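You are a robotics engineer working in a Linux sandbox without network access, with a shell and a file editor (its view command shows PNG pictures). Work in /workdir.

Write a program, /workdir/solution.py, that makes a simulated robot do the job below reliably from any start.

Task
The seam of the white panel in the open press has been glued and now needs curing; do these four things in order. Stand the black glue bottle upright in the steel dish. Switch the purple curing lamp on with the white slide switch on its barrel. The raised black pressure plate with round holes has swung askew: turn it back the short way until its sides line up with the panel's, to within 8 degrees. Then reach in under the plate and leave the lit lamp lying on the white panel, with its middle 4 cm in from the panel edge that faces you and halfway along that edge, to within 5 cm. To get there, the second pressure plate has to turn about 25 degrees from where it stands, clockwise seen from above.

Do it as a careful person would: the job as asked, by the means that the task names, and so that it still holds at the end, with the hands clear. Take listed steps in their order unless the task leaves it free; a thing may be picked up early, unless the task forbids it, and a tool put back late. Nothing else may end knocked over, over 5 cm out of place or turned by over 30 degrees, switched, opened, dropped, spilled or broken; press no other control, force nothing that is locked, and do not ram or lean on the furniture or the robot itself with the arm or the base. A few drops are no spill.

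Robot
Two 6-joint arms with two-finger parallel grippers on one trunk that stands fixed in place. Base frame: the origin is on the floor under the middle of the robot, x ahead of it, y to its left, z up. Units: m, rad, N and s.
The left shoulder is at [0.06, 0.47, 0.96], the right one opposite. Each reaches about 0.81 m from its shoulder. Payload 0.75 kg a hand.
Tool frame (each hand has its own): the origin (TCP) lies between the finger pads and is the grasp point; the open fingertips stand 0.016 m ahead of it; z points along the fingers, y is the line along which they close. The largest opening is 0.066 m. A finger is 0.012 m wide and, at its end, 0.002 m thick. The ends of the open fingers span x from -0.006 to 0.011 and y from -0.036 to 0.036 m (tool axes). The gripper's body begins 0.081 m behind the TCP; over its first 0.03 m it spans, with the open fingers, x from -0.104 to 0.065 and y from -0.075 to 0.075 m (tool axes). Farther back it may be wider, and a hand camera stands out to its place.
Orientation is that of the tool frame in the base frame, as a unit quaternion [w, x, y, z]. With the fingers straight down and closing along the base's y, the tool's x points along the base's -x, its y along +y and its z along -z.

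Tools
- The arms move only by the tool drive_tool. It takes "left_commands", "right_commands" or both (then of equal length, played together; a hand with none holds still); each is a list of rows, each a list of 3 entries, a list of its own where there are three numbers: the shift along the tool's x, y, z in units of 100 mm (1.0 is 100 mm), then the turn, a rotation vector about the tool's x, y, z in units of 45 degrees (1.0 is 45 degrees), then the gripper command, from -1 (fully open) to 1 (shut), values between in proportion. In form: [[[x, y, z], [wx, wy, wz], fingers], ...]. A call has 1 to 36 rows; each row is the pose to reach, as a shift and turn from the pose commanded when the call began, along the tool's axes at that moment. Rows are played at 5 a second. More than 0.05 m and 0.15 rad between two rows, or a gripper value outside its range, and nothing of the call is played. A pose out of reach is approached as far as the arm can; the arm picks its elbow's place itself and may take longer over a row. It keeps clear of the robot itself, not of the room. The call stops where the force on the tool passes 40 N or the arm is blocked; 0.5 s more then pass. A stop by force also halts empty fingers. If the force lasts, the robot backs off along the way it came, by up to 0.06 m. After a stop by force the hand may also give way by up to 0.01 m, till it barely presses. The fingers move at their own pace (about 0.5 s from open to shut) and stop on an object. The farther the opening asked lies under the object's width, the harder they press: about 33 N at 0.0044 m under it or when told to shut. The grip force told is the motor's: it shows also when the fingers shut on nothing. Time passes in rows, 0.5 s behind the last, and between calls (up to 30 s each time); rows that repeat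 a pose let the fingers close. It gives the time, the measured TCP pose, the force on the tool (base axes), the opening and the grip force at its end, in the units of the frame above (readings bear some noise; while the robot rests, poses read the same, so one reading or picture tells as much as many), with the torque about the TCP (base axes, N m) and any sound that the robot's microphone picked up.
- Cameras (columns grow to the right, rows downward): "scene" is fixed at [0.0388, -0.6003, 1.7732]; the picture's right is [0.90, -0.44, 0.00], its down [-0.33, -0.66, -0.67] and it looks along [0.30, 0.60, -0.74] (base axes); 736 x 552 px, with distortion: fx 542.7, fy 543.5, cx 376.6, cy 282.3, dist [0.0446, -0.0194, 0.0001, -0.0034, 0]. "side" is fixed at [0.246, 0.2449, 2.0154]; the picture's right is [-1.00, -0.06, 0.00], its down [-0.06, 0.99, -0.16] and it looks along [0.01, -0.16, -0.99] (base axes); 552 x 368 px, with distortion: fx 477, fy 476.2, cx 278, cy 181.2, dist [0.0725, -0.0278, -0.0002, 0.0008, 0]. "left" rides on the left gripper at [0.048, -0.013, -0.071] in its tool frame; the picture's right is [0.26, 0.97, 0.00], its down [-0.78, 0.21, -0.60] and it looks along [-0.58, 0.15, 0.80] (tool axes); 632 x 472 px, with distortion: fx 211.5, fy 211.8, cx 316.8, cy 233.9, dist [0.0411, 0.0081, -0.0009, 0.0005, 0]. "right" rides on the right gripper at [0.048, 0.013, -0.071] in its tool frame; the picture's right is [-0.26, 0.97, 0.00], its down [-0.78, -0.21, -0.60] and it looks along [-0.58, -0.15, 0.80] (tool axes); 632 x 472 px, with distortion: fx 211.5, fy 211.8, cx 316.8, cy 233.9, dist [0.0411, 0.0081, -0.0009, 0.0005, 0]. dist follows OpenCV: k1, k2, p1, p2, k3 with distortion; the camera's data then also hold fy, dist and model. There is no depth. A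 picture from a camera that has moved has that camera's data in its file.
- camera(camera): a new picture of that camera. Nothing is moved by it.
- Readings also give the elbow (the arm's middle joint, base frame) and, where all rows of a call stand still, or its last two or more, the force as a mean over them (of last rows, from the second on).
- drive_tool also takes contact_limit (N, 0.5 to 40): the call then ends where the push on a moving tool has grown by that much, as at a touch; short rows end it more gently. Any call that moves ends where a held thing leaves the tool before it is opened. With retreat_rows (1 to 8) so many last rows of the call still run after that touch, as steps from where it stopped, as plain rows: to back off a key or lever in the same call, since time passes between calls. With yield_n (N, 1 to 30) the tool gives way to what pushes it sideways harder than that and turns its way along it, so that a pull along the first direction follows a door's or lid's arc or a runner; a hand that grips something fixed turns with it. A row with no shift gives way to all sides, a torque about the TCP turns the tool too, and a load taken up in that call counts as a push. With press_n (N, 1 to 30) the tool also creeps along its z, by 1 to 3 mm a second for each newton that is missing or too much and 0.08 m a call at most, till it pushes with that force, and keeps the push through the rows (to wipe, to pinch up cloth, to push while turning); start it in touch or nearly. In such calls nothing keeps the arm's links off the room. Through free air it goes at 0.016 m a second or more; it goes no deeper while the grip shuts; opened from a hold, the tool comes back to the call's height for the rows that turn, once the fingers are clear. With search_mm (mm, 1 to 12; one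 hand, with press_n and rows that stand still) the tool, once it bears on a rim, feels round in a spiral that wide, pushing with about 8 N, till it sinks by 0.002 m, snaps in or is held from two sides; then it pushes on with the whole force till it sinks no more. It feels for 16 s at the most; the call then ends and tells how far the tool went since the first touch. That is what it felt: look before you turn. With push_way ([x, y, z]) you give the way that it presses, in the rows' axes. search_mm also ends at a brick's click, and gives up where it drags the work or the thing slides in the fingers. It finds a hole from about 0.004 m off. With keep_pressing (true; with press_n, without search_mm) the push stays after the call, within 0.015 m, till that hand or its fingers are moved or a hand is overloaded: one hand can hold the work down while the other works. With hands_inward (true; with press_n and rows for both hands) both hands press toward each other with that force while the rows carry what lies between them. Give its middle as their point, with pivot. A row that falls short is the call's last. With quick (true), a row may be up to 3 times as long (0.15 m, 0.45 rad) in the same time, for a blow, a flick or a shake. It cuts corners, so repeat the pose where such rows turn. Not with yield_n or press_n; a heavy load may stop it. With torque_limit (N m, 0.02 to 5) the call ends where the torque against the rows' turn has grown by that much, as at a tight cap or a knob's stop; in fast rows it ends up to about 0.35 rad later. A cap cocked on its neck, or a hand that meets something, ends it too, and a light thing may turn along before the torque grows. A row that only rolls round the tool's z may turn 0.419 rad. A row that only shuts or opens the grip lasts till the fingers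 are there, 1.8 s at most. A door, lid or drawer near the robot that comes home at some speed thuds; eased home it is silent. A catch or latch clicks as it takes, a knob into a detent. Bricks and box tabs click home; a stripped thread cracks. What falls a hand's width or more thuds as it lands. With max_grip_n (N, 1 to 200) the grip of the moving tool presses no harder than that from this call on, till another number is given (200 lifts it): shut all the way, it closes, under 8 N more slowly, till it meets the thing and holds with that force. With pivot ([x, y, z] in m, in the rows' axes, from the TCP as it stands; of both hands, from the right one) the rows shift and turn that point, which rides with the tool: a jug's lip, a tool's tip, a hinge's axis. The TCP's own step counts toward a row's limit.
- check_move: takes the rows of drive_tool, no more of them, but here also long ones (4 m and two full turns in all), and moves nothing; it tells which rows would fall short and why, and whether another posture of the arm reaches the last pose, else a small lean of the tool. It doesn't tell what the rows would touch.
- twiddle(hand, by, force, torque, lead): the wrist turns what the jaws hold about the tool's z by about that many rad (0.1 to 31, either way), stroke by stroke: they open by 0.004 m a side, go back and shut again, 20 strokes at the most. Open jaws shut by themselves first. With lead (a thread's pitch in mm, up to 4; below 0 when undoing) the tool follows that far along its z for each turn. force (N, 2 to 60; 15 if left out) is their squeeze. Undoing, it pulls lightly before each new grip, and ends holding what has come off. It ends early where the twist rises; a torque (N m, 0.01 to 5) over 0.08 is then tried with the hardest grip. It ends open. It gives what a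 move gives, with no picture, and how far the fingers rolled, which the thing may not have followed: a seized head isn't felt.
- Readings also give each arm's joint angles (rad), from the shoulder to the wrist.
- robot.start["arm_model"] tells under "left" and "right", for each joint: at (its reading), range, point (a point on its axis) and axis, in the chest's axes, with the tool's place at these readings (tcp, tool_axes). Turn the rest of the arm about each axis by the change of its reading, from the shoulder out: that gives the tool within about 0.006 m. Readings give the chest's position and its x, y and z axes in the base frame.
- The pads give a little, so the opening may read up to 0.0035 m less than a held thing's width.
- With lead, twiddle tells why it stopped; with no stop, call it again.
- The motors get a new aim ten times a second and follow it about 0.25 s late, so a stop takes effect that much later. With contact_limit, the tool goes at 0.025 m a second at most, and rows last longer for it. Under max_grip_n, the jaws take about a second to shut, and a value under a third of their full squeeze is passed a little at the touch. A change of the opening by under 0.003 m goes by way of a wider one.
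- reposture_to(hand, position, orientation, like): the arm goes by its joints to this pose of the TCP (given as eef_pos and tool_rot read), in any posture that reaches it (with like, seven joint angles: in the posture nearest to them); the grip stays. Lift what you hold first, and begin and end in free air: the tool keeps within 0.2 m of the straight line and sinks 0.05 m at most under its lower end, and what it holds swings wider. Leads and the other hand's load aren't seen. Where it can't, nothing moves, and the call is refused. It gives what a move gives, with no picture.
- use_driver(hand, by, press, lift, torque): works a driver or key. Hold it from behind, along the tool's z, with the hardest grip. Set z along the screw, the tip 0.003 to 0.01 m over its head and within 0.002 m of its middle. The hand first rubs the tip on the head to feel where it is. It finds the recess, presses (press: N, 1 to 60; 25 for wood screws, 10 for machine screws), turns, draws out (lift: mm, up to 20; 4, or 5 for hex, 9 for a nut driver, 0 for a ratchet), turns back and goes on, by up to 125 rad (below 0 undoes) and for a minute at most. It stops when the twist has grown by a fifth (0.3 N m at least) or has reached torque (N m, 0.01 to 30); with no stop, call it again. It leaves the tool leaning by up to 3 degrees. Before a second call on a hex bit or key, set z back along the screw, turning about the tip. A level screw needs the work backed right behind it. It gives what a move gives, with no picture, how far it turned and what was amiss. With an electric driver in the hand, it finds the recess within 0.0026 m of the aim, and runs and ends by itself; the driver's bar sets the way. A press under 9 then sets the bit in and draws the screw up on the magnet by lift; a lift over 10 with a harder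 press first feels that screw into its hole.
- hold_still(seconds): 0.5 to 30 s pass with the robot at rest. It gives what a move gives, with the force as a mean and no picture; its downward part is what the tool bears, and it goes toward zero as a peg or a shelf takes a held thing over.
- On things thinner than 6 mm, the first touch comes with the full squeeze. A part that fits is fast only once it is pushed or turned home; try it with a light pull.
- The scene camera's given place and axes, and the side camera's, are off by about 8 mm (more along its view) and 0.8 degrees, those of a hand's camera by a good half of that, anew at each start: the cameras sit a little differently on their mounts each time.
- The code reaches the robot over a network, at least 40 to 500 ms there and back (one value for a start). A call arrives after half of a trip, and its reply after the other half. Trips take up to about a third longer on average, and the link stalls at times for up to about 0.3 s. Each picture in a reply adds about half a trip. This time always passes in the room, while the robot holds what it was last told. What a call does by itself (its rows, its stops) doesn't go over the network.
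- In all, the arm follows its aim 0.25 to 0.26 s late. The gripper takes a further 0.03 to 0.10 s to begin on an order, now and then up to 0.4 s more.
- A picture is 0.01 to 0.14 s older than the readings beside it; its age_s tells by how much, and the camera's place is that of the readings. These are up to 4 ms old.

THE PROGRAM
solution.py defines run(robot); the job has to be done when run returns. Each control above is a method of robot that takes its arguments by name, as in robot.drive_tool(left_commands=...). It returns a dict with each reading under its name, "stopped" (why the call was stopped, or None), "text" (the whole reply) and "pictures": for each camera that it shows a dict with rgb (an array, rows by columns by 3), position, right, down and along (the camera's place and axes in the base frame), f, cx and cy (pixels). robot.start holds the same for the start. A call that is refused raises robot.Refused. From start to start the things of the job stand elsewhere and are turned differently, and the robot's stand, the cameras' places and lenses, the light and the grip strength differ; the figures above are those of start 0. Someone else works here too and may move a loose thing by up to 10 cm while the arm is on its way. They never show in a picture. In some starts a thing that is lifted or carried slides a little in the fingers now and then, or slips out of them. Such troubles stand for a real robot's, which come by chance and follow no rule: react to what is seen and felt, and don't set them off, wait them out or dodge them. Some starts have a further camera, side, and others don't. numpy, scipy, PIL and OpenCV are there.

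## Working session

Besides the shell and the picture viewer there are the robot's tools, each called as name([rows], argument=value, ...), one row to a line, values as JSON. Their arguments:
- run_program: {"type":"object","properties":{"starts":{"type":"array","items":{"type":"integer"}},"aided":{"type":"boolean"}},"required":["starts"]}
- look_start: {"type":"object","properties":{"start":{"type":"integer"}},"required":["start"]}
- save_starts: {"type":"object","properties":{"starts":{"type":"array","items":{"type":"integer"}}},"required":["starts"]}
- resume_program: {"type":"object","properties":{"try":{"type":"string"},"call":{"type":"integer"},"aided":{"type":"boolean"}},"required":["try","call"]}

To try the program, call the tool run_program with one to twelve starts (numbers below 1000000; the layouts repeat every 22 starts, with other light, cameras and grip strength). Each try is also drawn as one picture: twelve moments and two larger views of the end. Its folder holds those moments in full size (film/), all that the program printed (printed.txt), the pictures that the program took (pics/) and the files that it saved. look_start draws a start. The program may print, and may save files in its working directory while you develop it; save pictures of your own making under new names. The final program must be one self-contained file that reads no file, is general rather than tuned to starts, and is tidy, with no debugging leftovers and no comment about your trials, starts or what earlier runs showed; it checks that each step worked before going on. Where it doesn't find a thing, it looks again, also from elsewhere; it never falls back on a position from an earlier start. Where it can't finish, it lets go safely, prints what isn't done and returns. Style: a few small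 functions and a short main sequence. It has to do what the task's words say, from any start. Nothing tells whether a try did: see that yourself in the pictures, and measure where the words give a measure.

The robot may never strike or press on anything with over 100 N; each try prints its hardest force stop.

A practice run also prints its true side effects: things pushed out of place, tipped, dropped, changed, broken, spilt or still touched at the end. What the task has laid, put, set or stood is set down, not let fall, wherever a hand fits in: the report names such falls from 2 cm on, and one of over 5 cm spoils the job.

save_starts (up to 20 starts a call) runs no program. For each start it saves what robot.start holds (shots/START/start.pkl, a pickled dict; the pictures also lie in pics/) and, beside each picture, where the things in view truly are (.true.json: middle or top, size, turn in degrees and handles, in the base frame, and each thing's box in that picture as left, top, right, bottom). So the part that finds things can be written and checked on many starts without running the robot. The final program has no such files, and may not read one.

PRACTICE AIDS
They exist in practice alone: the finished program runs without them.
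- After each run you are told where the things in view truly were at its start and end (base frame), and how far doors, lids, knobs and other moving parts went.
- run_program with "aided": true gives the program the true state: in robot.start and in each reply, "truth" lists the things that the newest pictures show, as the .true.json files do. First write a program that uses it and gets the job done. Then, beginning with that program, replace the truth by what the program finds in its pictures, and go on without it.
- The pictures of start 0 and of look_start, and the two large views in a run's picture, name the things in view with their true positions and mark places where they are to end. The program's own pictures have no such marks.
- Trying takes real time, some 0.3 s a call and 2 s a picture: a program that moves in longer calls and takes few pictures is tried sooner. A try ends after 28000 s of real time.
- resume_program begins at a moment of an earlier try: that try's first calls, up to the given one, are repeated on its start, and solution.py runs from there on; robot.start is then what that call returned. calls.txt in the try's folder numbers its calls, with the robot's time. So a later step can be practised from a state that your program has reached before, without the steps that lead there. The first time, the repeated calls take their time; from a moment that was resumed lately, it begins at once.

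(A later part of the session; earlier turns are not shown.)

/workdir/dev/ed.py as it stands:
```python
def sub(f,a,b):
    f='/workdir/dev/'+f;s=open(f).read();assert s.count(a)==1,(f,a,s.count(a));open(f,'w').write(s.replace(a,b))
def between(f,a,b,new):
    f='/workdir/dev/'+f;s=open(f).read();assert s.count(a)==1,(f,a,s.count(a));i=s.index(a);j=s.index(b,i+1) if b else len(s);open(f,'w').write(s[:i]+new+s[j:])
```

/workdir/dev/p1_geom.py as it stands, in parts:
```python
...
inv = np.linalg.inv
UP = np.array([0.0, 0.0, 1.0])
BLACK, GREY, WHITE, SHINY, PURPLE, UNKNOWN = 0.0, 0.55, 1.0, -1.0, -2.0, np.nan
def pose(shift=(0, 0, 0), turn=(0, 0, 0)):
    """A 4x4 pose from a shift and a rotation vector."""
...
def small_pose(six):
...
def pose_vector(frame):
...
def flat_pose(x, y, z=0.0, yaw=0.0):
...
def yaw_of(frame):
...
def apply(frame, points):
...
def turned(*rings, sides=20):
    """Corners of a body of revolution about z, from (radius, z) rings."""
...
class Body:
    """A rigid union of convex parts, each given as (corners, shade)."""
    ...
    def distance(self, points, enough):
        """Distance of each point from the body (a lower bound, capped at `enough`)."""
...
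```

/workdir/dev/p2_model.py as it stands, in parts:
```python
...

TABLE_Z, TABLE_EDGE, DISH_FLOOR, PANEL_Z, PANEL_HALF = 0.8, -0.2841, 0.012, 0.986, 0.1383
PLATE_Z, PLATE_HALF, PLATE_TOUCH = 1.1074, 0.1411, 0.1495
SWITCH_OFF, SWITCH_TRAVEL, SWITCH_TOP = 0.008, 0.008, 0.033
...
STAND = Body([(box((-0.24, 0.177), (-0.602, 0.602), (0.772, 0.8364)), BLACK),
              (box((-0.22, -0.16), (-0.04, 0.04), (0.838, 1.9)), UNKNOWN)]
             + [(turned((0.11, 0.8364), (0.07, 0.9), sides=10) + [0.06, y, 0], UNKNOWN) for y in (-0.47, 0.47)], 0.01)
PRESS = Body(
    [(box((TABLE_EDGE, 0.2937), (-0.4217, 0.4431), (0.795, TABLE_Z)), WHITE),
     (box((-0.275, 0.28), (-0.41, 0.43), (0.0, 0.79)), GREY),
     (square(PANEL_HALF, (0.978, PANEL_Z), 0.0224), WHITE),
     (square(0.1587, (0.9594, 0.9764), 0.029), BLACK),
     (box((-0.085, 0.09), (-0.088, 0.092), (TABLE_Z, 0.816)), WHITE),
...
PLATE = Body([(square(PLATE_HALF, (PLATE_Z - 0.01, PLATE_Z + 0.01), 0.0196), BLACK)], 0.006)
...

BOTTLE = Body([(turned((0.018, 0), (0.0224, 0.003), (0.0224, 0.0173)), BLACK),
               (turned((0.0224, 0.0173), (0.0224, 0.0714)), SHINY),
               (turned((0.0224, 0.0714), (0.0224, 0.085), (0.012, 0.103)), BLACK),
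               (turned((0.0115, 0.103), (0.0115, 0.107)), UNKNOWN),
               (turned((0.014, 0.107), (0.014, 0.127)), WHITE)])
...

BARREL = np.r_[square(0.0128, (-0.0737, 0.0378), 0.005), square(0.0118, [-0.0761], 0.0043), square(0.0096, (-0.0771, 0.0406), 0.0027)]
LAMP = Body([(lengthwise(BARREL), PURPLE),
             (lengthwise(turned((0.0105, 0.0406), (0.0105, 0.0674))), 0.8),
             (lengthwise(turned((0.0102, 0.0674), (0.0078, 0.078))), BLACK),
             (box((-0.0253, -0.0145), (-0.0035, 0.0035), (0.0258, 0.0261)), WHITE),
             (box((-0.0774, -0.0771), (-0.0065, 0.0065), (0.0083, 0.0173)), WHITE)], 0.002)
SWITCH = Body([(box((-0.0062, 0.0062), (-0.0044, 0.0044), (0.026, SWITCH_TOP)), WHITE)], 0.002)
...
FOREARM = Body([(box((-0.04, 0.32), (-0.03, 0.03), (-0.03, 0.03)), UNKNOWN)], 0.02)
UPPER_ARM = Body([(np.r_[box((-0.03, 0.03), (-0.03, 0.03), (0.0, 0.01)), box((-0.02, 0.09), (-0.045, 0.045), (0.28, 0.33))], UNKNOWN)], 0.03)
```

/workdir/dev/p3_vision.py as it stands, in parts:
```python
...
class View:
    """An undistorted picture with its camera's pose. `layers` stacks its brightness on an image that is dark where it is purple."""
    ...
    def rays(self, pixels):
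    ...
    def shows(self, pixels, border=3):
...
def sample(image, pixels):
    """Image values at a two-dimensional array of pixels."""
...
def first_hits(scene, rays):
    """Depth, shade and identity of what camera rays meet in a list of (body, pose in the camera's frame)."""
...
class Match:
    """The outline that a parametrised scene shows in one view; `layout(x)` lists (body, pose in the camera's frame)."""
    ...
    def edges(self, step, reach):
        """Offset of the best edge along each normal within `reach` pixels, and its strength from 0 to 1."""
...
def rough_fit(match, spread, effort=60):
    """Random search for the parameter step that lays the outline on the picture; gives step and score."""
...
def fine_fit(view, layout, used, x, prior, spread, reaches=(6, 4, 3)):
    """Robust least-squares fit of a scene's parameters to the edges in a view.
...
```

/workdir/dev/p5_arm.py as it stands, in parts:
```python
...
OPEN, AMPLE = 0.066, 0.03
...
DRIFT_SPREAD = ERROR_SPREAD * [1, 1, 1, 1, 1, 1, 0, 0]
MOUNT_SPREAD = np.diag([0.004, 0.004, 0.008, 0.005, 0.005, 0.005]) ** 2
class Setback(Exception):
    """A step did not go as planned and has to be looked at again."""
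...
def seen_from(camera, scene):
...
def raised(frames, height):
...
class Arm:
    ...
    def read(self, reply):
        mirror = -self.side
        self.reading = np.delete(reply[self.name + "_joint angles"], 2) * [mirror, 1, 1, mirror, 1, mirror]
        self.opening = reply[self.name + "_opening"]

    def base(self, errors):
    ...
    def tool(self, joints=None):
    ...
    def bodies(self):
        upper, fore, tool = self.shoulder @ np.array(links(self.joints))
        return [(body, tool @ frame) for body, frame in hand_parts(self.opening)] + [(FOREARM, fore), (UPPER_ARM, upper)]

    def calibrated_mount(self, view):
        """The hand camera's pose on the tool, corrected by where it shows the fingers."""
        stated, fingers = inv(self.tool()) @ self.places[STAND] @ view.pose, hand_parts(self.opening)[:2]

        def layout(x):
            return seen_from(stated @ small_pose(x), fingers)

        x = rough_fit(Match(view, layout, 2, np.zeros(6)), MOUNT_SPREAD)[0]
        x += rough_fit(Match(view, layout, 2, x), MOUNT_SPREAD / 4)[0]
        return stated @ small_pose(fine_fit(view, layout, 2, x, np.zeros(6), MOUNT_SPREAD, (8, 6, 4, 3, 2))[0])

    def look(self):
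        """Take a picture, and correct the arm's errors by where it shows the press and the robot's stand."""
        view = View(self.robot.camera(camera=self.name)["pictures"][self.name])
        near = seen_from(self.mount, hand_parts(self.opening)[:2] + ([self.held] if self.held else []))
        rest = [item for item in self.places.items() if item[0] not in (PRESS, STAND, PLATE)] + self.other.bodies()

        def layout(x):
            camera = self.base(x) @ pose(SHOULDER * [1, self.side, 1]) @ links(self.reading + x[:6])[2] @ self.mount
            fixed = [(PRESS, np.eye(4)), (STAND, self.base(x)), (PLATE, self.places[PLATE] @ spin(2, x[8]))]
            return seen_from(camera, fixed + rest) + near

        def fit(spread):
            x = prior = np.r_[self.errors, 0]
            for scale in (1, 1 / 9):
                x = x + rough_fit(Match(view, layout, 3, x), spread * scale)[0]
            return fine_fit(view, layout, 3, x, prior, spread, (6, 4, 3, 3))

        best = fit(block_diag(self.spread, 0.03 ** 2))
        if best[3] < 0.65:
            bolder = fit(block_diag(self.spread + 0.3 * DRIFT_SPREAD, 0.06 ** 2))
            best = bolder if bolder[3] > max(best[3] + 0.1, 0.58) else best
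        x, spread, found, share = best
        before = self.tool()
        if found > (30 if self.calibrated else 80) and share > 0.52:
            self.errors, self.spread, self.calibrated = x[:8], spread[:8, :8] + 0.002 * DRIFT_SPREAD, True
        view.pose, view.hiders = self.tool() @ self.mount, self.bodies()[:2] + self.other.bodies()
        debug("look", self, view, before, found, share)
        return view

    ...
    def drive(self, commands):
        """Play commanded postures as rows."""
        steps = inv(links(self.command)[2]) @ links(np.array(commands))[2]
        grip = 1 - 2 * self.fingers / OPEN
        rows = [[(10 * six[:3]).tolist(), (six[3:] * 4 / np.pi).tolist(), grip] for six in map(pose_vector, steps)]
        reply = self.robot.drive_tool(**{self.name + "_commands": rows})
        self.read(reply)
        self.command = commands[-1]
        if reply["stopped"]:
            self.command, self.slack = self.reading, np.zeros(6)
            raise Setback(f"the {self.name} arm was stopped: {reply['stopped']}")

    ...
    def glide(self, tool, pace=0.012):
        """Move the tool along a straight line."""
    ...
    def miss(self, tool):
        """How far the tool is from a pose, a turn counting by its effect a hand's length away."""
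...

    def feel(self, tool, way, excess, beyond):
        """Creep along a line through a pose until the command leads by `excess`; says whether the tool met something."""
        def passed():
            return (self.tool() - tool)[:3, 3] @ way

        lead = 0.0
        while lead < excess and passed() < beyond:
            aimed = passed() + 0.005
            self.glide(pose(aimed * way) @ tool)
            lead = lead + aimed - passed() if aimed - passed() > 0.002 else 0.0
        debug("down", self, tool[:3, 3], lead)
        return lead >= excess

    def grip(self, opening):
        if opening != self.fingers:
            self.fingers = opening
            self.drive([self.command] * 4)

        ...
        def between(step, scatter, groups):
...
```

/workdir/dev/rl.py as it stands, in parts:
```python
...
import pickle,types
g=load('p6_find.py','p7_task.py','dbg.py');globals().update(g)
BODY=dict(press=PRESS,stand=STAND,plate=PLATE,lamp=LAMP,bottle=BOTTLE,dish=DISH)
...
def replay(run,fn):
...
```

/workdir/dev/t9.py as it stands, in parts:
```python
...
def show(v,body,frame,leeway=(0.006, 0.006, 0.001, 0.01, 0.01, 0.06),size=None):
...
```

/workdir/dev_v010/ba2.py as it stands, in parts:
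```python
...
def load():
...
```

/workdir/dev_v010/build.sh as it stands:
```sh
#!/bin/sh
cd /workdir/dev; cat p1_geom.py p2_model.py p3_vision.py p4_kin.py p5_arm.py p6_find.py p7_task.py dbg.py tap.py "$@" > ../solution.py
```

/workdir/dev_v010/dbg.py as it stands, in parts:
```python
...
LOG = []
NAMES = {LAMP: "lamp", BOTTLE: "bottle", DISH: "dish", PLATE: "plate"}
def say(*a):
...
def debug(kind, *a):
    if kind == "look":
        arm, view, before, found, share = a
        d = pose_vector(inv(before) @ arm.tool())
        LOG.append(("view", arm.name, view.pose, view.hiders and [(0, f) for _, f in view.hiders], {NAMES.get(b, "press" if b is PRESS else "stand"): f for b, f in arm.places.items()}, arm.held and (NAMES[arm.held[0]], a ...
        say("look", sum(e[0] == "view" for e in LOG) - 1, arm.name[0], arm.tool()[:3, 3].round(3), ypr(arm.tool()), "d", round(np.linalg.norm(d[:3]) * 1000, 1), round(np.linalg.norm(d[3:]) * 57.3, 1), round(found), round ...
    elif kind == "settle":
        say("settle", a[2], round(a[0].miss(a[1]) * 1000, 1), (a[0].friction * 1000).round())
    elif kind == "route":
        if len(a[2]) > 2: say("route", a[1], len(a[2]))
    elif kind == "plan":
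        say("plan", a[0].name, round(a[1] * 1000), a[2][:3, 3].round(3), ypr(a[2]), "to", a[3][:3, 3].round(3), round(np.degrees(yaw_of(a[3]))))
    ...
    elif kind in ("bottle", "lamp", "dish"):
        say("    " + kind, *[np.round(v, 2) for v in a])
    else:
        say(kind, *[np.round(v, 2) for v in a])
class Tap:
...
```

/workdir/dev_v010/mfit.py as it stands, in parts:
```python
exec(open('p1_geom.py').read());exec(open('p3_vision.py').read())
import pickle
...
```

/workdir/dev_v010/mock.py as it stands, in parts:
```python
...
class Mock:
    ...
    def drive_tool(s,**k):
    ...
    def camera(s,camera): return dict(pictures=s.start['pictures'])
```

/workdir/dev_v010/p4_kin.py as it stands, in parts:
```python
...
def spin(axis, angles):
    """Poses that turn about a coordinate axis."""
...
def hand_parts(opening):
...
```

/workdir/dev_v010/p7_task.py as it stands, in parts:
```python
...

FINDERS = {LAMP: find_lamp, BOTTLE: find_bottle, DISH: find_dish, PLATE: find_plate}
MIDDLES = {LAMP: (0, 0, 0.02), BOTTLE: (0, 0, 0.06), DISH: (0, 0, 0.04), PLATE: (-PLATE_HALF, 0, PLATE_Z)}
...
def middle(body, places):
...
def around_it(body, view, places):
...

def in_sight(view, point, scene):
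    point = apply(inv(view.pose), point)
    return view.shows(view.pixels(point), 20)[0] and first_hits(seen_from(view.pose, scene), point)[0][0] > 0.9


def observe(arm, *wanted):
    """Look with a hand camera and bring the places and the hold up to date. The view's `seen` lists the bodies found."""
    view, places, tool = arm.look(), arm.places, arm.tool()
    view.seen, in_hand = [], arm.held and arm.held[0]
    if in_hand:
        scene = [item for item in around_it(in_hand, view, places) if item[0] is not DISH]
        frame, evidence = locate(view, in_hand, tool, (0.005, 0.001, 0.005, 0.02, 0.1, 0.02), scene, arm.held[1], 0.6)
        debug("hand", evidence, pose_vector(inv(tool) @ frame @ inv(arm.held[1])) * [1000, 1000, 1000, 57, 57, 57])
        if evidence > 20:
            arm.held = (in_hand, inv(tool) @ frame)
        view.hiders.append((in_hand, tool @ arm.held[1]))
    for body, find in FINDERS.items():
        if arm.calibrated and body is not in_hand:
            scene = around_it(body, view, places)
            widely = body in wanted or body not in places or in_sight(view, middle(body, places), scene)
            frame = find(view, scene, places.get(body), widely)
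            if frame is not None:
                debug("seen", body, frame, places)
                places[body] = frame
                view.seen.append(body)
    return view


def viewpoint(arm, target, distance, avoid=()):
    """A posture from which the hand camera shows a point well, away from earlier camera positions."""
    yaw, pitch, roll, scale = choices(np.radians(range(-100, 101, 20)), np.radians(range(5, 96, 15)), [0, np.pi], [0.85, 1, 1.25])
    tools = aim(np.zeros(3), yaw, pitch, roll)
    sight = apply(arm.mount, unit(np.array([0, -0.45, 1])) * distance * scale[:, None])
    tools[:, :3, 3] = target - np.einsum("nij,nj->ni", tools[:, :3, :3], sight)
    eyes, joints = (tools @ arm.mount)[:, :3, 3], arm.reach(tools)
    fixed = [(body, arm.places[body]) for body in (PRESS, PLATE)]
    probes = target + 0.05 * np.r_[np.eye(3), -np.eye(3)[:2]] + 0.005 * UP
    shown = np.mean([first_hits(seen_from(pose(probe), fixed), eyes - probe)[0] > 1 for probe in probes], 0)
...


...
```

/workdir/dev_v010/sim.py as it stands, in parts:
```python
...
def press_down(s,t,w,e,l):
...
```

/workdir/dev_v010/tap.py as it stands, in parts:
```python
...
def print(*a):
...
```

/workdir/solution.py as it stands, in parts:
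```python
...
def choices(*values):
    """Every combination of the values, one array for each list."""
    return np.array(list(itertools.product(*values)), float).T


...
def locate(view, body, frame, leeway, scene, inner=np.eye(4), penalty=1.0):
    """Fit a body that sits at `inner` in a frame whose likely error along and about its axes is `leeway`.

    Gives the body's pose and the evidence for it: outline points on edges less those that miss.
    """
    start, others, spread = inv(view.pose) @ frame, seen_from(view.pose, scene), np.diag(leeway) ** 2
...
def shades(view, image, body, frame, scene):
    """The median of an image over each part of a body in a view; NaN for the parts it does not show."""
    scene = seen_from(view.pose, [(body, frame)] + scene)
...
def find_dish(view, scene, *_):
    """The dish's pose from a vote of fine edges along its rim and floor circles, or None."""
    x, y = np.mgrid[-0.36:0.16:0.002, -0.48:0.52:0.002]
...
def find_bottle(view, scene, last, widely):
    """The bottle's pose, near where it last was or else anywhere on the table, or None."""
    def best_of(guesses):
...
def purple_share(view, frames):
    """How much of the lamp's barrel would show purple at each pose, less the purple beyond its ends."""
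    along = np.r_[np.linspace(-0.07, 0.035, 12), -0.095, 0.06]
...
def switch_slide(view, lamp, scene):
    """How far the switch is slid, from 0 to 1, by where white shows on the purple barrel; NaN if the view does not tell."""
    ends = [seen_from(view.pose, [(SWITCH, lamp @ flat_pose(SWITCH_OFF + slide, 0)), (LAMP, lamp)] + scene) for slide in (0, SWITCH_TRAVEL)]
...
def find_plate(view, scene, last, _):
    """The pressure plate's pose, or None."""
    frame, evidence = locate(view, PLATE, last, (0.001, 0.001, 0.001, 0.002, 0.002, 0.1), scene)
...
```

View /workdir/m0.png

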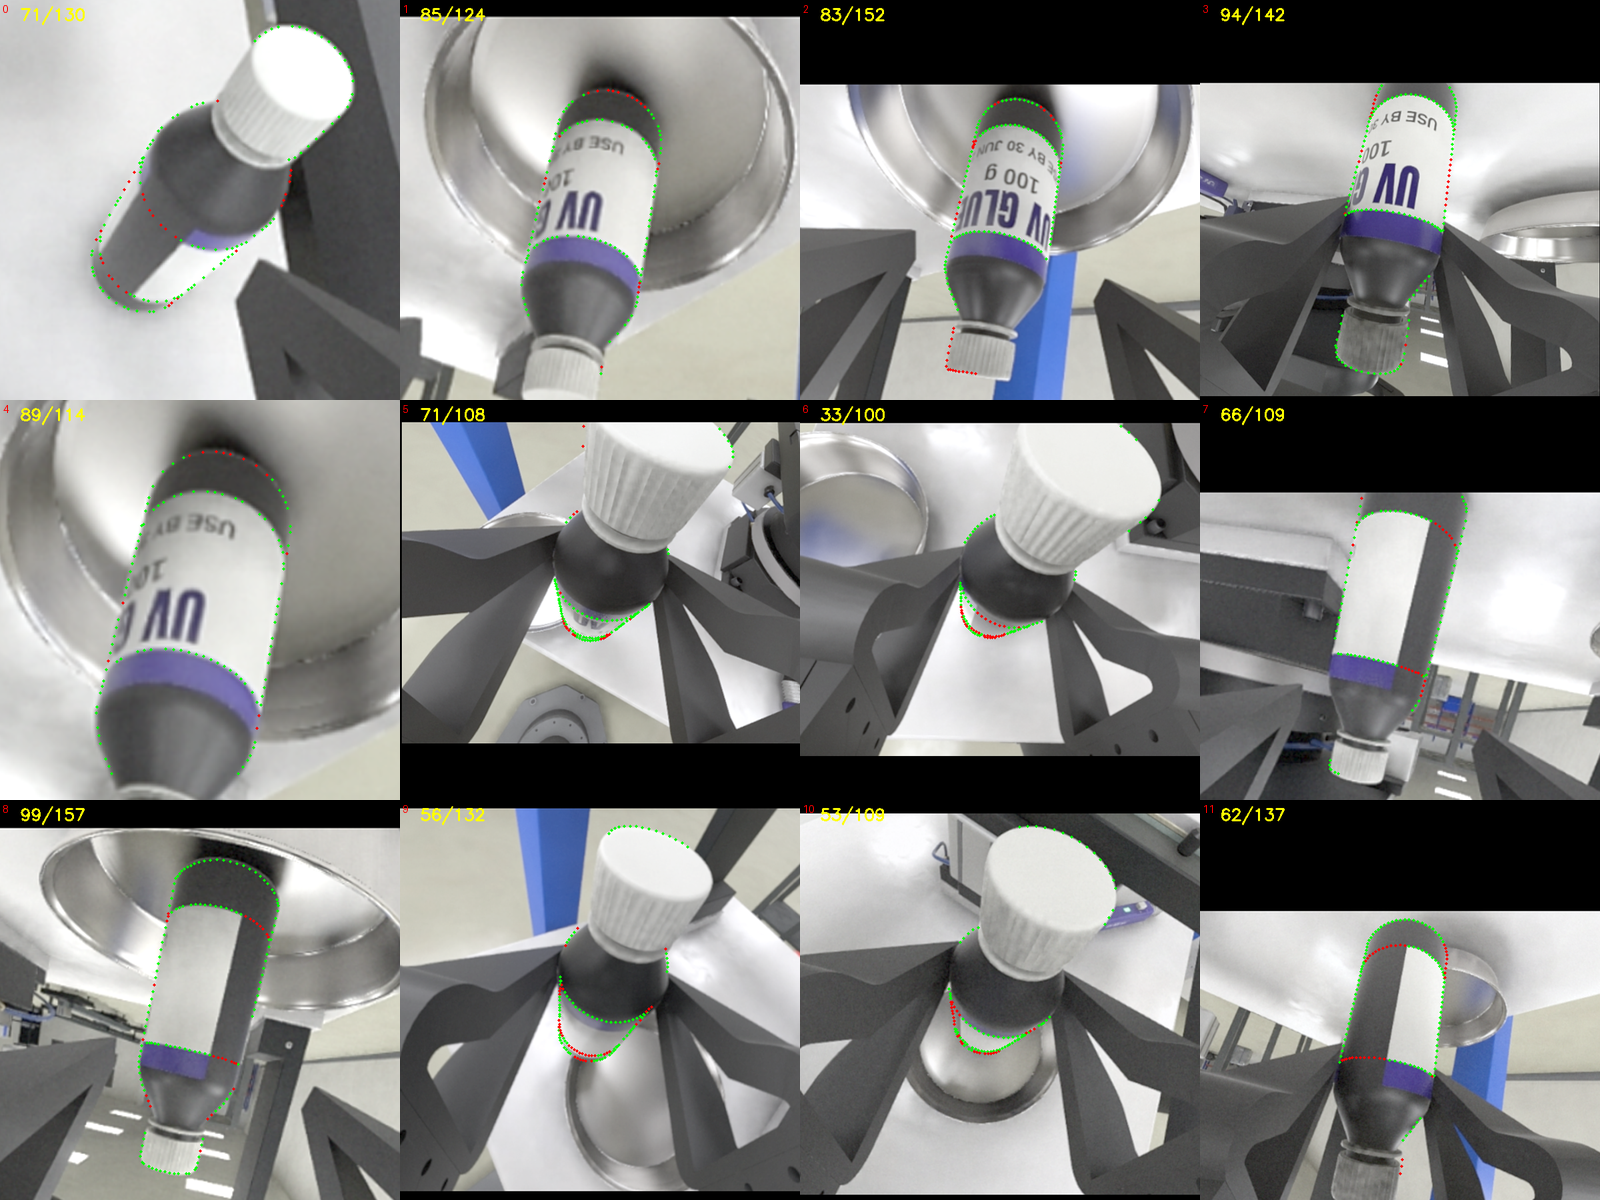

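```bash
cd /workdir/dev; export OMP_NUM_THREADS=1 OPENBLAS_NUM_THREADS=1; python3 - <<'E'
from ed import *
import pickle
st,L=pickle.load(open('/workdir/runs/010_start6/log.pkl','rb'))
print([k for k in [e for e in L if e[0]=='camera'][0][2]])
between('p2_model.py','BOTTLE = Body(','BARREL =','''BOTTLE = Body([(turned((0.02, 0), (0.023, 0.003), (0.023, 0.0177), sides=24), BLACK),
               (turned((0.023, 0.0177), (0.023, 0.0705), sides=24), SHINY),
               (turned((0.023, 0.0705), (0.023, 0.0798), (0.02, 0.0874), (0.012, 0.1005), sides=24), BLACK),
               (turned((0.0138, 0.1005), (0.0138, 0.106)), UNKNOWN),
               (turned((0.0138, 0.106), (0.0135, 0.123)), WHITE)], 0.003)

DISH_WALL = turned((0.063, 0), (0.066, 0), (0.071, DISH_RIM), (0.076, DISH_RIM), sides=10).reshape(4, 10, 3)
DISH = Body([(turned((0.066, 0), (0.066, DISH_FLOOR), sides=10), SHINY)]
            + [(DISH_WALL[:, [k - 1, k]].reshape(8, 3), SHINY) for k in range(10)], 0.02)

''')
sub('p2_model.py','TABLE_Z, TABLE_EDGE, DISH_FLOOR, PANEL_Z, PANEL_HALF = 0.8, -0.2841, 0.012, 0.986, 0.1383','TABLE_Z, TABLE_EDGE, PANEL_Z, PANEL_HALF = 0.8, -0.2841, 0.986, 0.1383\nDISH_FLOOR, DISH_RIM = 0.012, 0.042')
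open('p3_vision.py','a').write('''

def search_fit(view, layout, used, prior, spread, effort=60):
    """A rough search, a narrower one and the fine fit."""
    x = prior
    for scale in (1, 1 / 9):
        x = x + rough_fit(Match(view, layout, used, x), spread * scale, effort)[0]
    return fine_fit(view, layout, used, x, prior, spread, (6, 4, 3, 3))
''')
between('p5_arm.py','        x = rough_fit(Match(view, layout, 2, np.zeros(6))','    def look','''        return stated @ small_pose(search_fit(view, layout, 2, np.zeros(6), MOUNT_SPREAD)[0])

''')
between('p5_arm.py','        def fit(spread):','        x, spread, found, share = best','''        prior = np.r_[self.errors, 0]
        best = search_fit(view, layout, 3, prior, block_diag(self.spread, 0.03 ** 2))
        if best[3] < 0.65:
            bolder = search_fit(view, layout, 3, prior, block_diag(self.spread + 0.3 * DRIFT_SPREAD, 0.06 ** 2))
            best = bolder if bolder[3] > max(best[3] + 0.1, 0.58) else best
''')
sub('p5_arm.py','''        view = View(self.robot.camera(camera=self.name)["pictures"][self.name])
''','''        reply = self.robot.camera(camera=self.name)
        self.read(reply)
        view = View(reply["pictures"][self.name])
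''')
sub('p5_arm.py','''        self.opening = reply[self.name + "_opening"]
''','''        self.opening, self.load = reply[self.name + "_opening"], reply[self.name + "_contact_force"][2]
''')
sub('p5_arm.py','''        return [(body, tool @ frame) for body, frame in hand_parts(self.opening)] + [(FOREARM, fore), (UPPER_ARM, upper)]''',
'''        on_tool = hand_parts(self.opening) + ([self.held] if self.held else [])
        return [(body, tool @ frame) for body, frame in on_tool] + [(FOREARM, fore), (UPPER_ARM, upper)]''')
sub('p5_arm.py','''        reply = self.robot.drive_tool(**{self.name + "_commands": rows})
''','''        try:
            reply = self.robot.drive_tool(**{self.name + "_commands": rows})
        except self.robot.Refused as refusal:
            raise Setback(f"a move of the {self.name} arm was refused: {refusal}")
''')
between('p5_arm.py','    def feel(','    def grip','''    def press_down(self, tool, force, beyond):
        """Creep down through a pose until the tool stalls and bears a force beyond the joints' friction.

        Gives the last command before the touch, or None if there was no touch.
        """
        friction, free, stalls = 6.0, self.command, 0
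        while (height := (self.tool() - tool)[2, 3]) > -beyond:
            self.glide(raised(tool, height - 0.004))
            if height - (self.tool() - tool)[2, 3] > 0.002 and self.load < friction + force:
                friction, free, stalls = np.clip(self.load, 4, 9), self.command, 0
            else:
                stalls += 1
            if stalls and self.load > friction + force or stalls > 7:
                debug("down", self, tool[:3, 3], self.load / 1000)
                return free

''')
E
cat > p6_find.py <<'E'

# ---------------------------------------------------------------- finding things

PLATE_ASKEW, CONVINCING = np.radians(25), 28


def choices(*values):
    """Every combination of the values, one array for each list."""
    return np.array(list(itertools.product(*values)), float).T


def fit_press(view, hiders):
    """Search a picture for the press: quality of the fit, pose in the base frame, turn of the plate."""
    still = seen_from(view.pose, hiders)
    spread = np.diag([0.025, 0.025, 0.03, 0.04, 0.006, 0.006, 0.009, 0.008, 0.008, 0.008]) ** 2

    def layout(x):
        base = small_pose(x[4:]) @ inv(view.pose)
        press = base @ flat_pose(x[0], x[1], 0, x[2])
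        return [(PRESS, press), (PLATE, press @ spin(2, x[3])), (STAND, base)] + still

    tried, fits = [], []
    for ahead, left in choices(np.arange(0.45, 0.72, 0.065), np.arange(-0.33, 0.3, 0.065)).T:
        anchor = np.r_[ahead, left, 0, PLATE_ASKEW, np.zeros(6)]
        step, score = rough_fit(Match(view, layout, 2, anchor), spread, 8)
        tried.append((score, anchor + step))
    for _, x in sorted(tried, key=lambda item: -item[0])[:4]:
        prior = np.r_[x[:2], 0, PLATE_ASKEW, np.zeros(6)]
        x, left_open, _, _ = fine_fit(view, layout, 2, x, prior, spread, (10, 8, 6, 4))
        x += rough_fit(Match(view, layout, 3, x), left_open)[0]
        x, _, found, share = fine_fit(view, layout, 3, x, prior, spread)
        fits.append((found * (share - 0.4), flat_pose(x[0], x[1], 0, x[2]), x[3]))
    return max(fits, key=lambda fit: fit[0])


def locate(view, body, frame, leeway, scene, inner=np.eye(4)):
    """Fit a body that sits at `inner` in a frame whose likely error along and about its axes is `leeway`.

    Gives the body's pose and the evidence for it: outline points on edges less those that miss.
    """
    start, others = inv(view.pose) @ frame, seen_from(view.pose, scene)

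    def layout(x):
        return [(body, start @ small_pose(x) @ inner)] + others

    x, _, found, share = search_fit(view, layout, 1, np.zeros(6), np.diag(leeway) ** 2, 25)
    return frame @ small_pose(x) @ inner, found * (2 - 1 / max(share, 0.1))


def shades(view, image, body, frame, scene):
    """The median of an image over each part of a body in a view; NaN for the parts it does not show."""
    scene = seen_from(view.pose, [(body, frame)] + scene)
    pixels = view.pixels(apply(scene[0][1], body.skin))
    corners = np.clip([pixels.min(0), pixels.max(0)], 0, np.subtract(view.size, 1))
    pixels = np.random.default_rng(0).uniform(*corners, (2000, 2))
    label, values = first_hits(scene, view.rays(pixels))[2], sample(image, pixels[None])[0]
    return [np.median(values[label == part]) if (label == part).sum() > 8 else np.nan for part in range(len(body.parts))]


def flat_poses(xs, ys, height, yaws):
    x, y, yaw = choices(xs, ys, yaws)
    frames = spin(2, yaw)
    frames[:, :3, 3] = np.c_[x, y, np.full(len(x), height)]
    return frames


def headings(count):
    return np.arange(count) * 2 * np.pi / count


def table_lattice(pitch, turns):
    frames = flat_poses(np.arange(-0.27, 0.12, pitch), np.arange(-0.4, 0.44, pitch), TABLE_Z, headings(turns))
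    return frames[PRESS.distance(frames[:, :3, 3] + 0.04 * UP, AMPLE) > 0.01]


def levelled(frame, height):
    return flat_pose(frame[0, 3], frame[1, 3], height, yaw_of(frame))


def find_dish(view, scene, last, _):
    """The dish's pose from a vote of fine edges along its rim and floor circles, or None."""
    x, y = np.mgrid[-0.36:0.2:0.002, -0.48:0.52:0.002]
    ring = np.add.outer(np.arange(-44, 45), 1j * np.arange(-44, 45)) * 0.002
    detail, votes, shown = view.grey - cv2.GaussianBlur(view.grey, (0, 0), 3), 0, 0
    for radius, height in ((0.073, DISH_RIM), (0.063, DISH_FLOOR)):
        points = apply(inv(view.pose), np.dstack([x, y, np.full(x.shape, TABLE_Z + height)]))
        coarse = points[2::4, 2::4]
        free = first_hits(seen_from(view.pose, scene), coarse.reshape(-1, 3))[0].reshape(coarse.shape[:2]) > 1
        free = cv2.resize(cv2.erode(np.float32(free & view.shows(view.pixels(coarse))), None), x.shape[::-1])
        top = sample(detail, view.pixels(points))
        slope = (cv2.Sobel(top, -1, 0, 1) + 1j * cv2.Sobel(top, -1, 1, 0)) / 8
        weight = np.exp(-((abs(ring) - radius) / 0.002) ** 2)
        weight /= weight.sum()
        votes += fftconvolve(free * slope ** 2 / (abs(slope) ** 2 + 1e-4), weight * np.exp(-2j * np.angle(ring)), "same").real
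        shown += fftconvolve(free, weight / 2, "same")
    votes *= ((x > -0.28) & (abs(y - 0.01) < 0.43)) / np.sqrt(np.maximum(shown, 0.2))
    best = np.argmax(votes)
    frame = flat_pose(x.flat[best], y.flat[best], TABLE_Z)
    debug("dish", votes.flat[best], frame[:2, 3], shown.flat[best])
    return frame if votes.flat[best] > (0.56 if as_before(frame, last) else 0.68) else None


def as_before(frame, last):
    return last is not None and np.linalg.norm((frame - last)[:3, 3]) < 0.015


def tipped(x, z, slope):
    """The pose of a bottle that rests on its foot's edge at (x, 0, z), its axis rising along x at a slope."""
    return pose((x, 0, z), (0, np.pi / 2 - slope, 0)) @ pose((-0.023, 0, 0))


def bottle_searches(scene):
    """Lattices of spots with the way the bottle may rest at them: standing or lying, in the dish or on the table."""
    standing, fallen = [(table_lattice(0.04, 1), np.eye(4))], [(table_lattice(0.04, 12), tipped(-0.06, 0, 0))]
    if DISH in dict(scene):
        spots = dict(scene)[DISH] @ spin(2, headings(16))
        standing.append((spots[::4], pose((0.02, 0, DISH_FLOOR))))
        leaning = [tipped(x, DISH_FLOOR, slope) for x, slope in ((-0.06, 0), (-0.035, 0.22), (-0.005, 0.38), (0.022, 0.56), (0.04, 0.78))]
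        fallen += [(spots, inner) for inner in leaning]
    return standing, fallen


def bottle_guesses(view, scene, searches):
    """The poses from some lattices at which the bottle's outline best lies on the picture's edges."""
    others, tried = seen_from(view.pose, scene), []
    for frames, inner in searches:
        middles = apply(inv(view.pose) @ frames @ inner, 0.06 * UP)[:, 0]
        for frame in frames[view.shows(view.pixels(middles), -20) & (first_hits(others, middles)[0] > 0.9)]:
            start = inv(view.pose) @ frame
            match = Match(view, lambda x: [(BOTTLE, start @ flat_pose(x[0], x[1], 0, x[2]) @ inner)] + others, 1, np.zeros(3))
            step, score = rough_fit(match, np.diag([0.018, 0.018, 0.12]) ** 2, 4)
            tried.append((score / (min(len(match.pixels), 200) + 30), frame @ flat_pose(step[0], step[1], 0, step[2]) @ inner))
    return [frame for _, frame in sorted(tried, key=lambda item: -item[0])[:7]]


def unspun(bottle):
    """A bottle's pose without its turn about its own axis."""
    foot, axis = bottle[:3, 3], bottle[:3, 2]
    return pose(foot) if axis[2] > 0.97 else flat_pose(*foot, np.arctan2(axis[1], axis[0])) @ spin(1, np.arccos(axis[2]))


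def find_bottle(view, scene, last, widely):
    """The bottle's pose, near where it last was or else anywhere on the table, or None."""
    def best_of(guesses):
        fits = [(None, CONVINCING)]
        for guess in guesses:
            centre, leeway = pose(apply(guess, 0.06 * UP)[0]), (0.007, 0.007, 0.003, 0.02, 0.02, 0.02)
            if guess[2, 2] < 0.97:
                leeway = (0.007, 0.007, 0.004, 0.06, 0.06, 0.09)
            frame, evidence = locate(view, BOTTLE, centre, leeway, scene, inv(centre) @ guess)
            foot, _, shoulder, _, cap = shades(view, view.grey, BOTTLE, frame, scene)
            if shoulder < 0.65 and not foot > 0.72 and (foot < 0.72 if np.isnan(cap) else cap > shoulder + 0.12):
                fits.append((unspun(frame), evidence + 8 * as_before(frame, last)))
        debug("bottle", len(guesses), sorted(round(fit[1]) for fit in fits[1:])[::-1])
        return max(fits, key=lambda fit: fit[1])[0]

    found = None if last is None else best_of([last])
    for searches in bottle_searches(scene) if widely else []:
        if found is None:
            found = best_of(bottle_guesses(view, scene, searches))
    return found


def purple_share(view, frames):
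    """How much of the lamp's barrel would show purple at each pose, less the purple beyond its ends."""
    along = np.r_[np.linspace(-0.07, 0.035, 12), -0.095, 0.06]
    points = apply(inv(view.pose) @ frames, np.c_[along, 0 * along, 0 * along + 0.013])
    return sample(view.purple, view.pixels(points)) @ np.r_[np.full(12, 1 / 12), -0.15, -0.15]


def switch_slide(view, lamp, scene):
    """How far the switch is slid, from 0 to 1, by where white shows on the purple barrel; NaN if the view does not tell."""
    ends = [seen_from(view.pose, [(SWITCH, lamp @ flat_pose(SWITCH_OFF + slide, 0)), (LAMP, lamp)] + scene) for slide in (0, SWITCH_TRAVEL)]
    corners = view.pixels(np.vstack([apply(end[0][1], SWITCH.skin) for end in ends]))
    pixels = np.random.default_rng(0).uniform(corners.min(0), corners.max(0), (1500, 2))
    off, on = (first_hits(end, view.rays(pixels))[2] for end in ends)
    telling = (np.minimum(off, on) == 0) & (np.maximum(off, on) == 100) & view.shows(pixels)
    if telling.mean() * np.ptp(corners, axis=0).prod() < 100:
        return np.nan
    return ((sample(view.purple, pixels[None])[0] < 0.5) == (on == 0))[telling].mean()


def find_lamp(view, scene, last, widely):
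    """The lamp's pose, near where it last was or else anywhere on the table or the panel, or None."""
    def best_of(guesses):
        fits = []
        for guess in guesses:
            for end in (np.eye(4), flat_pose(-0.0365, 0, 0, np.pi)):
                frame, evidence = locate(view, LAMP, guess @ end, (0.008, 0.008, 0.004, 0.015, 0.015, 0.08), scene)
                if shades(view, view.purple, LAMP, frame, scene)[0] > 0.5:
                    fits.append((levelled(frame, frame[2, 3]), evidence + 8 * as_before(frame, last)))
        debug("lamp", sorted(round(fit[1]) for fit in fits)[::-1])
        frame, evidence = max(fits, key=lambda fit: fit[1], default=(None, 0))
        rivals = [rival + 12 for other, rival in fits if other[:3, 0] @ frame[:3, 0] < 0]
        return frame if evidence > max(rivals + [CONVINCING]) else None

    found = None if last is None else best_of([levelled(last, PANEL_Z if last[2, 3] > 0.9 else TABLE_Z)])
    across_panel = np.arange(-0.14, 0.14, 0.012)
    for frames in (table_lattice(0.012, 30), flat_poses(across_panel, across_panel, PANEL_Z, headings(30))) if widely else []:
        if found is None:
            shares = np.concatenate([purple_share(view, some) for some in np.array_split(frames, 4)])
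            found = best_of([frames[index] for index in np.argsort(-shares)[:4] if shares[index] > 0.4])
    return found


def find_plate(view, scene, last, _):
    """The pressure plate's pose, or None."""
    frame, evidence = locate(view, PLATE, last, (0.0015, 0.0015, 0.0015, 0.003, 0.003, 0.12), scene)
    debug("plate", evidence, frame)
    return spin(2, yaw_of(frame)) if evidence > 45 else None
E
python3 - <<'E'
from ed import *
between('p7_task.py','def in_sight','def viewpoint','''def in_sight(view, point, scene):
    point = apply(inv(view.pose), point)
    return np.linalg.norm(point) < 0.35 and view.shows(view.pixels(point), 20)[0] and first_hits(seen_from(view.pose, scene), point)[0][0] > 0.9


def follow_hold(arm, view):
    """Bring the pose of the held thing in the hand up to date."""
    body, inner = arm.held
    if arm.opening < 0.01:
        raise Setback("the thing has slipped out of the fingers")
    fits = [locate(view, body, arm.tool(), (0.005, 0.001, 0.005, 0.02, turn, 0.02), around_it(body, view, arm.places), inner) for turn in (0.04, 0.2)]
    frame, evidence = fits[fits[1][1] > fits[0][1] + 10]
    debug("hand", [fit[1] for fit in fits], pose_vector(inv(arm.tool()) @ frame @ inv(inner)) * [1000, 1000, 1000, 57, 57, 57])
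    if evidence > CONVINCING:
        arm.held = (body, inv(arm.tool()) @ frame)
    view.hiders.append((body, arm.tool() @ arm.held[1]))


def observe(arm, *wanted):
    """Look with a hand camera and bring the places and the hold up to date. The view's `seen` lists the bodies found."""
    view, places = arm.look(), arm.places
    view.seen, in_hand = [], [hand.held[0] for hand in (arm, arm.other) if hand.held]
    if arm.held:
        follow_hold(arm, view)
    for body, find in FINDERS.items():
        if arm.calibrated and body not in in_hand:
            scene = around_it(body, view, places)
            widely = body in wanted or body not in places or in_sight(view, middle(body, places), scene)
            frame = find(view, scene, places.get(body), widely)
            if frame is not None:
                debug("seen", body, frame, places)
                places[body] = frame
                view.seen.append(body)
    return view


''')
sub('p7_task.py','FINDERS = {LAMP: find_lamp, BOTTLE: find_bottle, DISH: find_dish, PLATE: find_plate}','FINDERS = {LAMP: find_lamp, DISH: find_dish, BOTTLE: find_bottle, PLATE: find_plate}')
E
cat > t15.py <<'E'
# replay observe() over logged runs; compact report
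from rl import *
def one(run):
    out=[]
    def fn(i,a,e):
        del LOG[:];old=dict(a.places);t=time.time()
        if a.held:
            if S.get('h') is not None and S['h'][0] is a.held[0] and S['i']==i-1: a.held=S['h']
        a.other.held=None
        v=observe(a);S['h']=a.held;S['i']=i
        L=[x[1].strip() for x in LOG if x[0]=='say']
        s=f'{i}{a.name[0]}'
        for b in FINDERS:
            n=NAMES[b];ev=[l for l in L if l.startswith(n)]
            if b in v.seen:
                d='new' if b not in old else (f'{np.degrees(yaw_of(a.places[b])):.1f}' if b is PLATE else f'{np.linalg.norm((a.places[b]-old[b])[:3,3])*1000:.0f}mm')
                w=ev[-1].replace('[','').replace(']','').split();s+=f' {n[0].upper()}:{d}({" ".join(w[1:3] if b is LAMP else w[2:3] if b is BOTTLE else w[1:2])})'
            elif b in old and ev and in_sight(v,middle(b,old),around_it(b,v,old)) and b is not PLATE: s+=f' {n[0]}?({ev[0][len(n):].strip()})'
            elif b is PLATE and float(ev[0].split()[1])>25: s+=f' p?({ev[0][6:]})'
        s+=''.join(' H'+l[4:] for l in L if l.startswith('hand'))
        out.append(' '.join(s.split()))
    S={};replay(run,fn);print(run,' | '.join(out),flush=True)
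np.set_printoptions(precision=0,suppress=True)
for run in sys.argv[1:]: one(run)
E
(python3 t15.py 010_start5 010_start1 > /tmp/o1 & python3 t15.py 010_start6 010_start4 >/tmp/o2; wait); cat /tmp/o1 /tmp/o2
```

```text
['stopped', 'text', 'taken', 'pictures']Traceback (most recent call last):
  File "/workdir/dev/t15.py", line 24, in <module>
    for run in sys.argv[1:]: one(run)
                             ~~~^^^^^
  File "/workdir/dev/t15.py", line 22, in one
    S={};replay(run,fn);print(run,' | '.join(out),flush=True)
         ~~~~~~^^^^^^^^
  File "/workdir/dev/rl.py", line 19, in replay
    a.held=e[5] and (BODY[e[5][0]],inv(e[6])@e[5][1]);fn(i,a,e);i+=1
                                                      ~~^^^^^^^
  File "/workdir/dev/t15.py", line 10, in fn
    v=observe(a);S['h']=a.held;S['i']=i
  File "/workdir/solution.py", line 949, in observe
  File "/workdir/solution.py", line 521, in look
    view.pose, view.hiders = self.tool() @ self.mount, self.bodies()[:2] + self.other.bodies()
    ^^^^^^^^^^^^^^^^
  File "/workdir/solution.py", line 484, in read
    def reach(self, tools):
    
KeyError: 'left_joint angles'
Traceback (most recent call last):
  File "/workdir/dev/t15.py", line 24, in <module>
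    for run in sys.argv[1:]: one(run)
                             ~~~^^^^^
  File "/workdir/dev/t15.py", line 22, in one
    S={};replay(run,fn);print(run,' | '.join(out),flush=True)
         ~~~~~~^^^^^^^^
  File "/workdir/dev/rl.py", line 19, in replay
    a.held=e[5] and (BODY[e[5][0]],inv(e[6])@e[5][1]);fn(i,a,e);i+=1
                                                      ~~^^^^^^^
  File "/workdir/dev/t15.py", line 10, in fn
    v=observe(a);S['h']=a.held;S['i']=i
  File "/workdir/solution.py", line 949, in observe
  File "/workdir/solution.py", line 521, in look
    view.pose, view.hiders = self.tool() @ self.mount, self.bodies()[:2] + self.other.bodies()
    ^^^^^^^^^^^^^^^^
  File "/workdir/solution.py", line 484, in read
    def reach(self, tools):
    
KeyError: 'left_joint angles'
```

```bash
cd /workdir/dev; export OMP_NUM_THREADS=1 OPENBLAS_NUM_THREADS=1; python3 - <<'E'
from ed import *
sub('p5_arm.py','''        reply = self.robot.camera(camera=self.name)
        self.read(reply)
        view = View(reply["pictures"][self.name])
''','''        view = View(self.robot.camera(camera=self.name)["pictures"][self.name])
''')
sub('p5_arm.py','''        self.read(reply)
        self.command = commands[-1]''','''        self.read(reply)
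        self.other.read(reply)
        self.command = commands[-1]''')
sub('dbg.py','''        say("    " + kind, *[np.round(v, 2) for v in a])''','''        say("    " + kind, *[np.round(v, 2).tolist() for v in a])''')
sub('dbg.py','''        say(kind, *[np.round(v, 2) for v in a])''','''        say(kind, *[np.round(v, 1 if kind == "hand" else 2).tolist() for v in a])''')
E
(python3 t15.py 010_start5 010_start1 > /tmp/o1 & python3 t15.py 010_start6 010_start4 >/tmp/o2; wait); cat /tmp/o1 /tmp/o2
```

```text
Traceback (most recent call last):
  File "/workdir/dev/t15.py", line 24, in <module>
    for run in sys.argv[1:]: one(run)
                             ~~~^^^^^
  File "/workdir/dev/t15.py", line 22, in one
    S={};replay(run,fn);print(run,' | '.join(out),flush=True)
         ~~~~~~^^^^^^^^
  File "/workdir/dev/rl.py", line 19, in replay
    a.held=e[5] and (BODY[e[5][0]],inv(e[6])@e[5][1]);fn(i,a,e);i+=1
                                                      ~~^^^^^^^
  File "/workdir/dev/t15.py", line 10, in fn
    v=observe(a);S['h']=a.held;S['i']=i
  File "/workdir/solution.py", line 951, in observe
    def nearest_arm(arms, body):
            ^^^^^^^^^^^^^^^^^^^^
  File "/workdir/solution.py", line 939, in follow_hold
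    try:
    
TypeError: list indices must be integers or slices, not numpy.bool
Traceback (most recent call last):
  File "/workdir/dev/t15.py", line 24, in <module>
    for run in sys.argv[1:]: one(run)
                             ~~~^^^^^
  File "/workdir/dev/t15.py", line 22, in one
    S={};replay(run,fn);print(run,' | '.join(out),flush=True)
         ~~~~~~^^^^^^^^
  File "/workdir/dev/rl.py", line 19, in replay
    a.held=e[5] and (BODY[e[5][0]],inv(e[6])@e[5][1]);fn(i,a,e);i+=1
                                                      ~~^^^^^^^
  File "/workdir/dev/t15.py", line 10, in fn
    v=observe(a);S['h']=a.held;S['i']=i
  File "/workdir/solution.py", line 951, in observe
    def nearest_arm(arms, body):
            ^^^^^^^^^^^^^^^^^^^^
  File "/workdir/solution.py", line 939, in follow_hold
    try:
    
TypeError: list indices must be integers or slices, not numpy.bool
```

```bash
cd /workdir/dev; export OMP_NUM_THREADS=1 OPENBLAS_NUM_THREADS=1; python3 - <<'E'
from ed import *
between('p7_task.py','    fits = [locate(view, body, arm.tool()','    if evidence > CONVINCING','''    scene = around_it(body, view, arm.places)
    steady, slid = (locate(view, body, arm.tool(), (0.005, 0.001, 0.005, 0.02, turn, 0.02), scene, inner) for turn in (0.04, 0.2))
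    frame, evidence = slid if slid[1] > steady[1] + 10 else steady
    debug("hand", [steady[1], slid[1]], pose_vector(inv(arm.tool()) @ frame @ inv(inner)) * [1000, 1000, 1000, 57, 57, 57])
''')
sub('t15.py',"s+=''.join(' H'+l[4:] for l in L if l.startswith('hand'))","s+=''.join(' H%.0f,%.0f x%.0f z%.0f p%.1f'%tuple(np.array(eval(l[4:].replace('] [',',')))[[0,1,2,4,6]]) for l in L if l.startswith('hand'))")
E
(python3 t15.py 010_start5 010_start1 > /tmp/o1 & python3 t15.py 010_start6 010_start4 >/tmp/o2; wait); cat /tmp/o1 /tmp/o2
```

```text
010_start5 0l D:new(1.26) B:new(55,) p?(41 24.2) | 1l D:4mm(0.63) B:5mm(71) | 2l D:2mm(0.91) | 3l L:2mm(50, 17) B:1mm(84) P:24.6(52) | 4l L:2mm(53, 30) H100,98 x2 z-3 p-1.5 | 5l D:2mm(0.61) H71,71 x-0 z1 p1.0 | 6l H65,65 x0 z-1 p-0.6 | 7l D:2mm(0.76) B:5mm(55) | 8l D:2mm(0.85) B:5mm(48) | 9l D:2mm(0.88) B:4mm(70) | 10r L:3mm(56, 28) | 11r L:3mm(100, 45) p?(45 25.5) | 12r L:5mm(159, 100) | 13r H106,106 x5 z-4 p0.7 | 14r H145,149 x-0 z1 p2.4 | 15r L:5mm(116, 79) | 16r L:4mm(110, 97) | 17r L:15mm(83, 54) | 18l P:24.5(73) | 19l L:2mm(32, 5) D:3mm(0.75) | 20l p?(44 0.9) | 21r L:1mm(112, 56) D:9mm(0.6) P:1.8(50) | 22r L:5mm(91, -26) | 23r L:2mm(131, 74) | 24r L:3mm(114, 2) | 25r H107,106 x2 z-3 p0.1 | 26r H97,98 x0 z-0 p0.2 | 27r H90,89 x0 z0 p-0.0 | 28r H103,101 x-0 z-0 p-0.0 | 29r D:2mm(0.61) p?(28 0.3) H92,92 x-0 z0 p0.1 | 30r H94,94 x0 z-0 p-0.0 | 31r H83,81 x-0 z0 p-0.4 | 32r L:5mm(107, 77) | 33r L:10mm(103) p?(26 0.4) | 34r p?(29 0.6) H69,69 x1 z-4 p0.1 | 35r b?(1 [15]) H82,81 x0 z-0 p0.2 | 36r H80,80 x0 z0 p-0.1 | 37r H88,87 x-0 z0 p0.2 | 38r L:1mm(96, 25) p?(32 -1.2)
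010_start1 0l L:new(41, 35,) D:new(1.3) B:new(38,) | 1l L:new(43, 42,) D:new(1.07) B:new(28,) p?(32 23.1) | 2l L:3mm(49, 9) B:6mm(41) | 3l l?([22, 11]) H-10,12 x6 z2 p14.5 | 4l D:4mm(0.75) H8,-1 x2 z1 p2.5 | 5l H20,-4 x2 z1 p0.4 | 6l D:2mm(0.74) H25,-8 x1 z-0 p-2.4 | 7l D:4mm(0.81) B:6mm(82) | 8l D:4mm(0.92) B:6mm(65) | 9r L:6mm(58, 41) p?(33 24.9) | 10r L:1mm(98, 53) p?(30 24.8) | 11r L:1mm(117, 88) | 12r H104,104 x-1 z-0 p0.9 | 13r D:2mm(0.65) H95,95 x1 z-0 p-0.9 | 14r H110,109 x0 z0 p0.2 | 15r H116,116 x-0 z0 p-0.0 | 16r H103,105 x0 z0 p0.2 | 17r L:7mm(101, 63) | 18r L:1mm(141, 94) | 19r L:9mm(124, 87) | 20r P:25.0(55) | 21r P:2.1(103) | 22r L:2mm(140, 71) | 23r L:3mm(96, 1) | 24r H62,64 x2 z-3 p-0.3 | 25r D:0mm(0.71) H86,86 x-0 z-0 p0.3 | 26r H78,78 x0 z-0 p0.1 | 27r L:3mm(82, -10) p?(31 -0.6) | 28r L:6mm(88, 53) p?(38 2.1) | 29r L:6mm(103, 35) D:3mm(0.77) B:5mm(36) p?(38 2.0)
010_start6 0l D:new(0.96) p?(28 25.3) | 1l L:new(52, 48,) D:6mm(1.03) p?(37 20.2) | 2l L:6mm(86, 40) D:6mm(0.71) B:new(35,) | 3l D:16mm(0.8) B:new(82,) | 4l L:4mm(112, 63) B:8mm(97) | 5l L:2mm(91, -7) H110,108 x-4 z5 p-2.2 | 6l H94,94 x-0 z0 p0.1 | 7l L:3mm(39, 2) H64,62 x-0 z0 p0.2 | 8l L:1mm(56, 13) B:8mm(90) p?(28 24.6) | 9r p?(45 24.2) | 10r L:3mm(49, 18) D:4mm(0.62) B:6mm(35) p?(27 23.3) | 11r L:1mm(128, 95) | 12r H98,106 x-2 z-2 p0.2 | 13r L:12mm(118, 52) D:4mm(0.8) | 14r L:3mm(118, 75) | 15r L:6mm(115, 76) | 16r P:24.5(62) | 17r P:1.7(76) | 18r L:1mm(98, 65) | 19r L:3mm(126, 88) | 20r H104,99 x2 z-2 p-1.2 | 21r p?(39 1.7) H76,92 x1 z1 p-8.2 | 22r H91,116 x2 z-0 p-3.7 | 23r H100,95 x-0 z1 p0.7 | 24r L:6mm(129, 69) | 25r L:5mm(87, -23) | 26r H54,60 x2 z-4 p-0.2 | 27r D:6mm(0.84) B:2mm(39) H69,69 x-1 z-0 p1.6 | 28r H70,72 x1 z1 p1.7 | 29r L:2mm(96, 2) p?(31 3.2)
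010_start4 0l D:new(1.19) B:new(53,) p?(37 24.3) | 1l L:new(41, 39,) D:0mm(1.18) B:3mm(72) p?(29 22.4) | 2l L:3mm(58, 31) B:3mm(115) | 3l L:3mm(80, 46) H47,39 x2 z-3 p0.2 | 4l H72,48 x0 z0 p0.2 | 5l D:6mm(0.7) H62,66 x0 z-0 p1.0 | 6l L:3mm(75, 37) D:6mm(0.79) B:7mm(91) | 7r L:12mm(52, 11) | 8r L:6mm(91, 52) p?(28 24.3) | 9r L:55mm(139, 138,) | 10r L:53mm(73, 73,) D:6mm(0.7) | 11r L:5mm(135, 102) | 12r H110,110 x4 z-3 p0.0 | 13r H141,141 x-0 z0 p1.6 | 14r L:3mm(145, 87) | 15r L:5mm(141, 90) | 16r L:14mm(148, 89) | 17r P:25.7(70) | 18r P:1.2(86) | 19r L:3mm(117, 71) | 20r L:4mm(84, -17) | 21r H91,88 x2 z-1 p-0.3 | 22r H82,83 x0 z-1 p0.2 | 23r H84,86 x0 z-0 p0.4 | 24r L:2mm(108, 20) p?(38 2.0)
```

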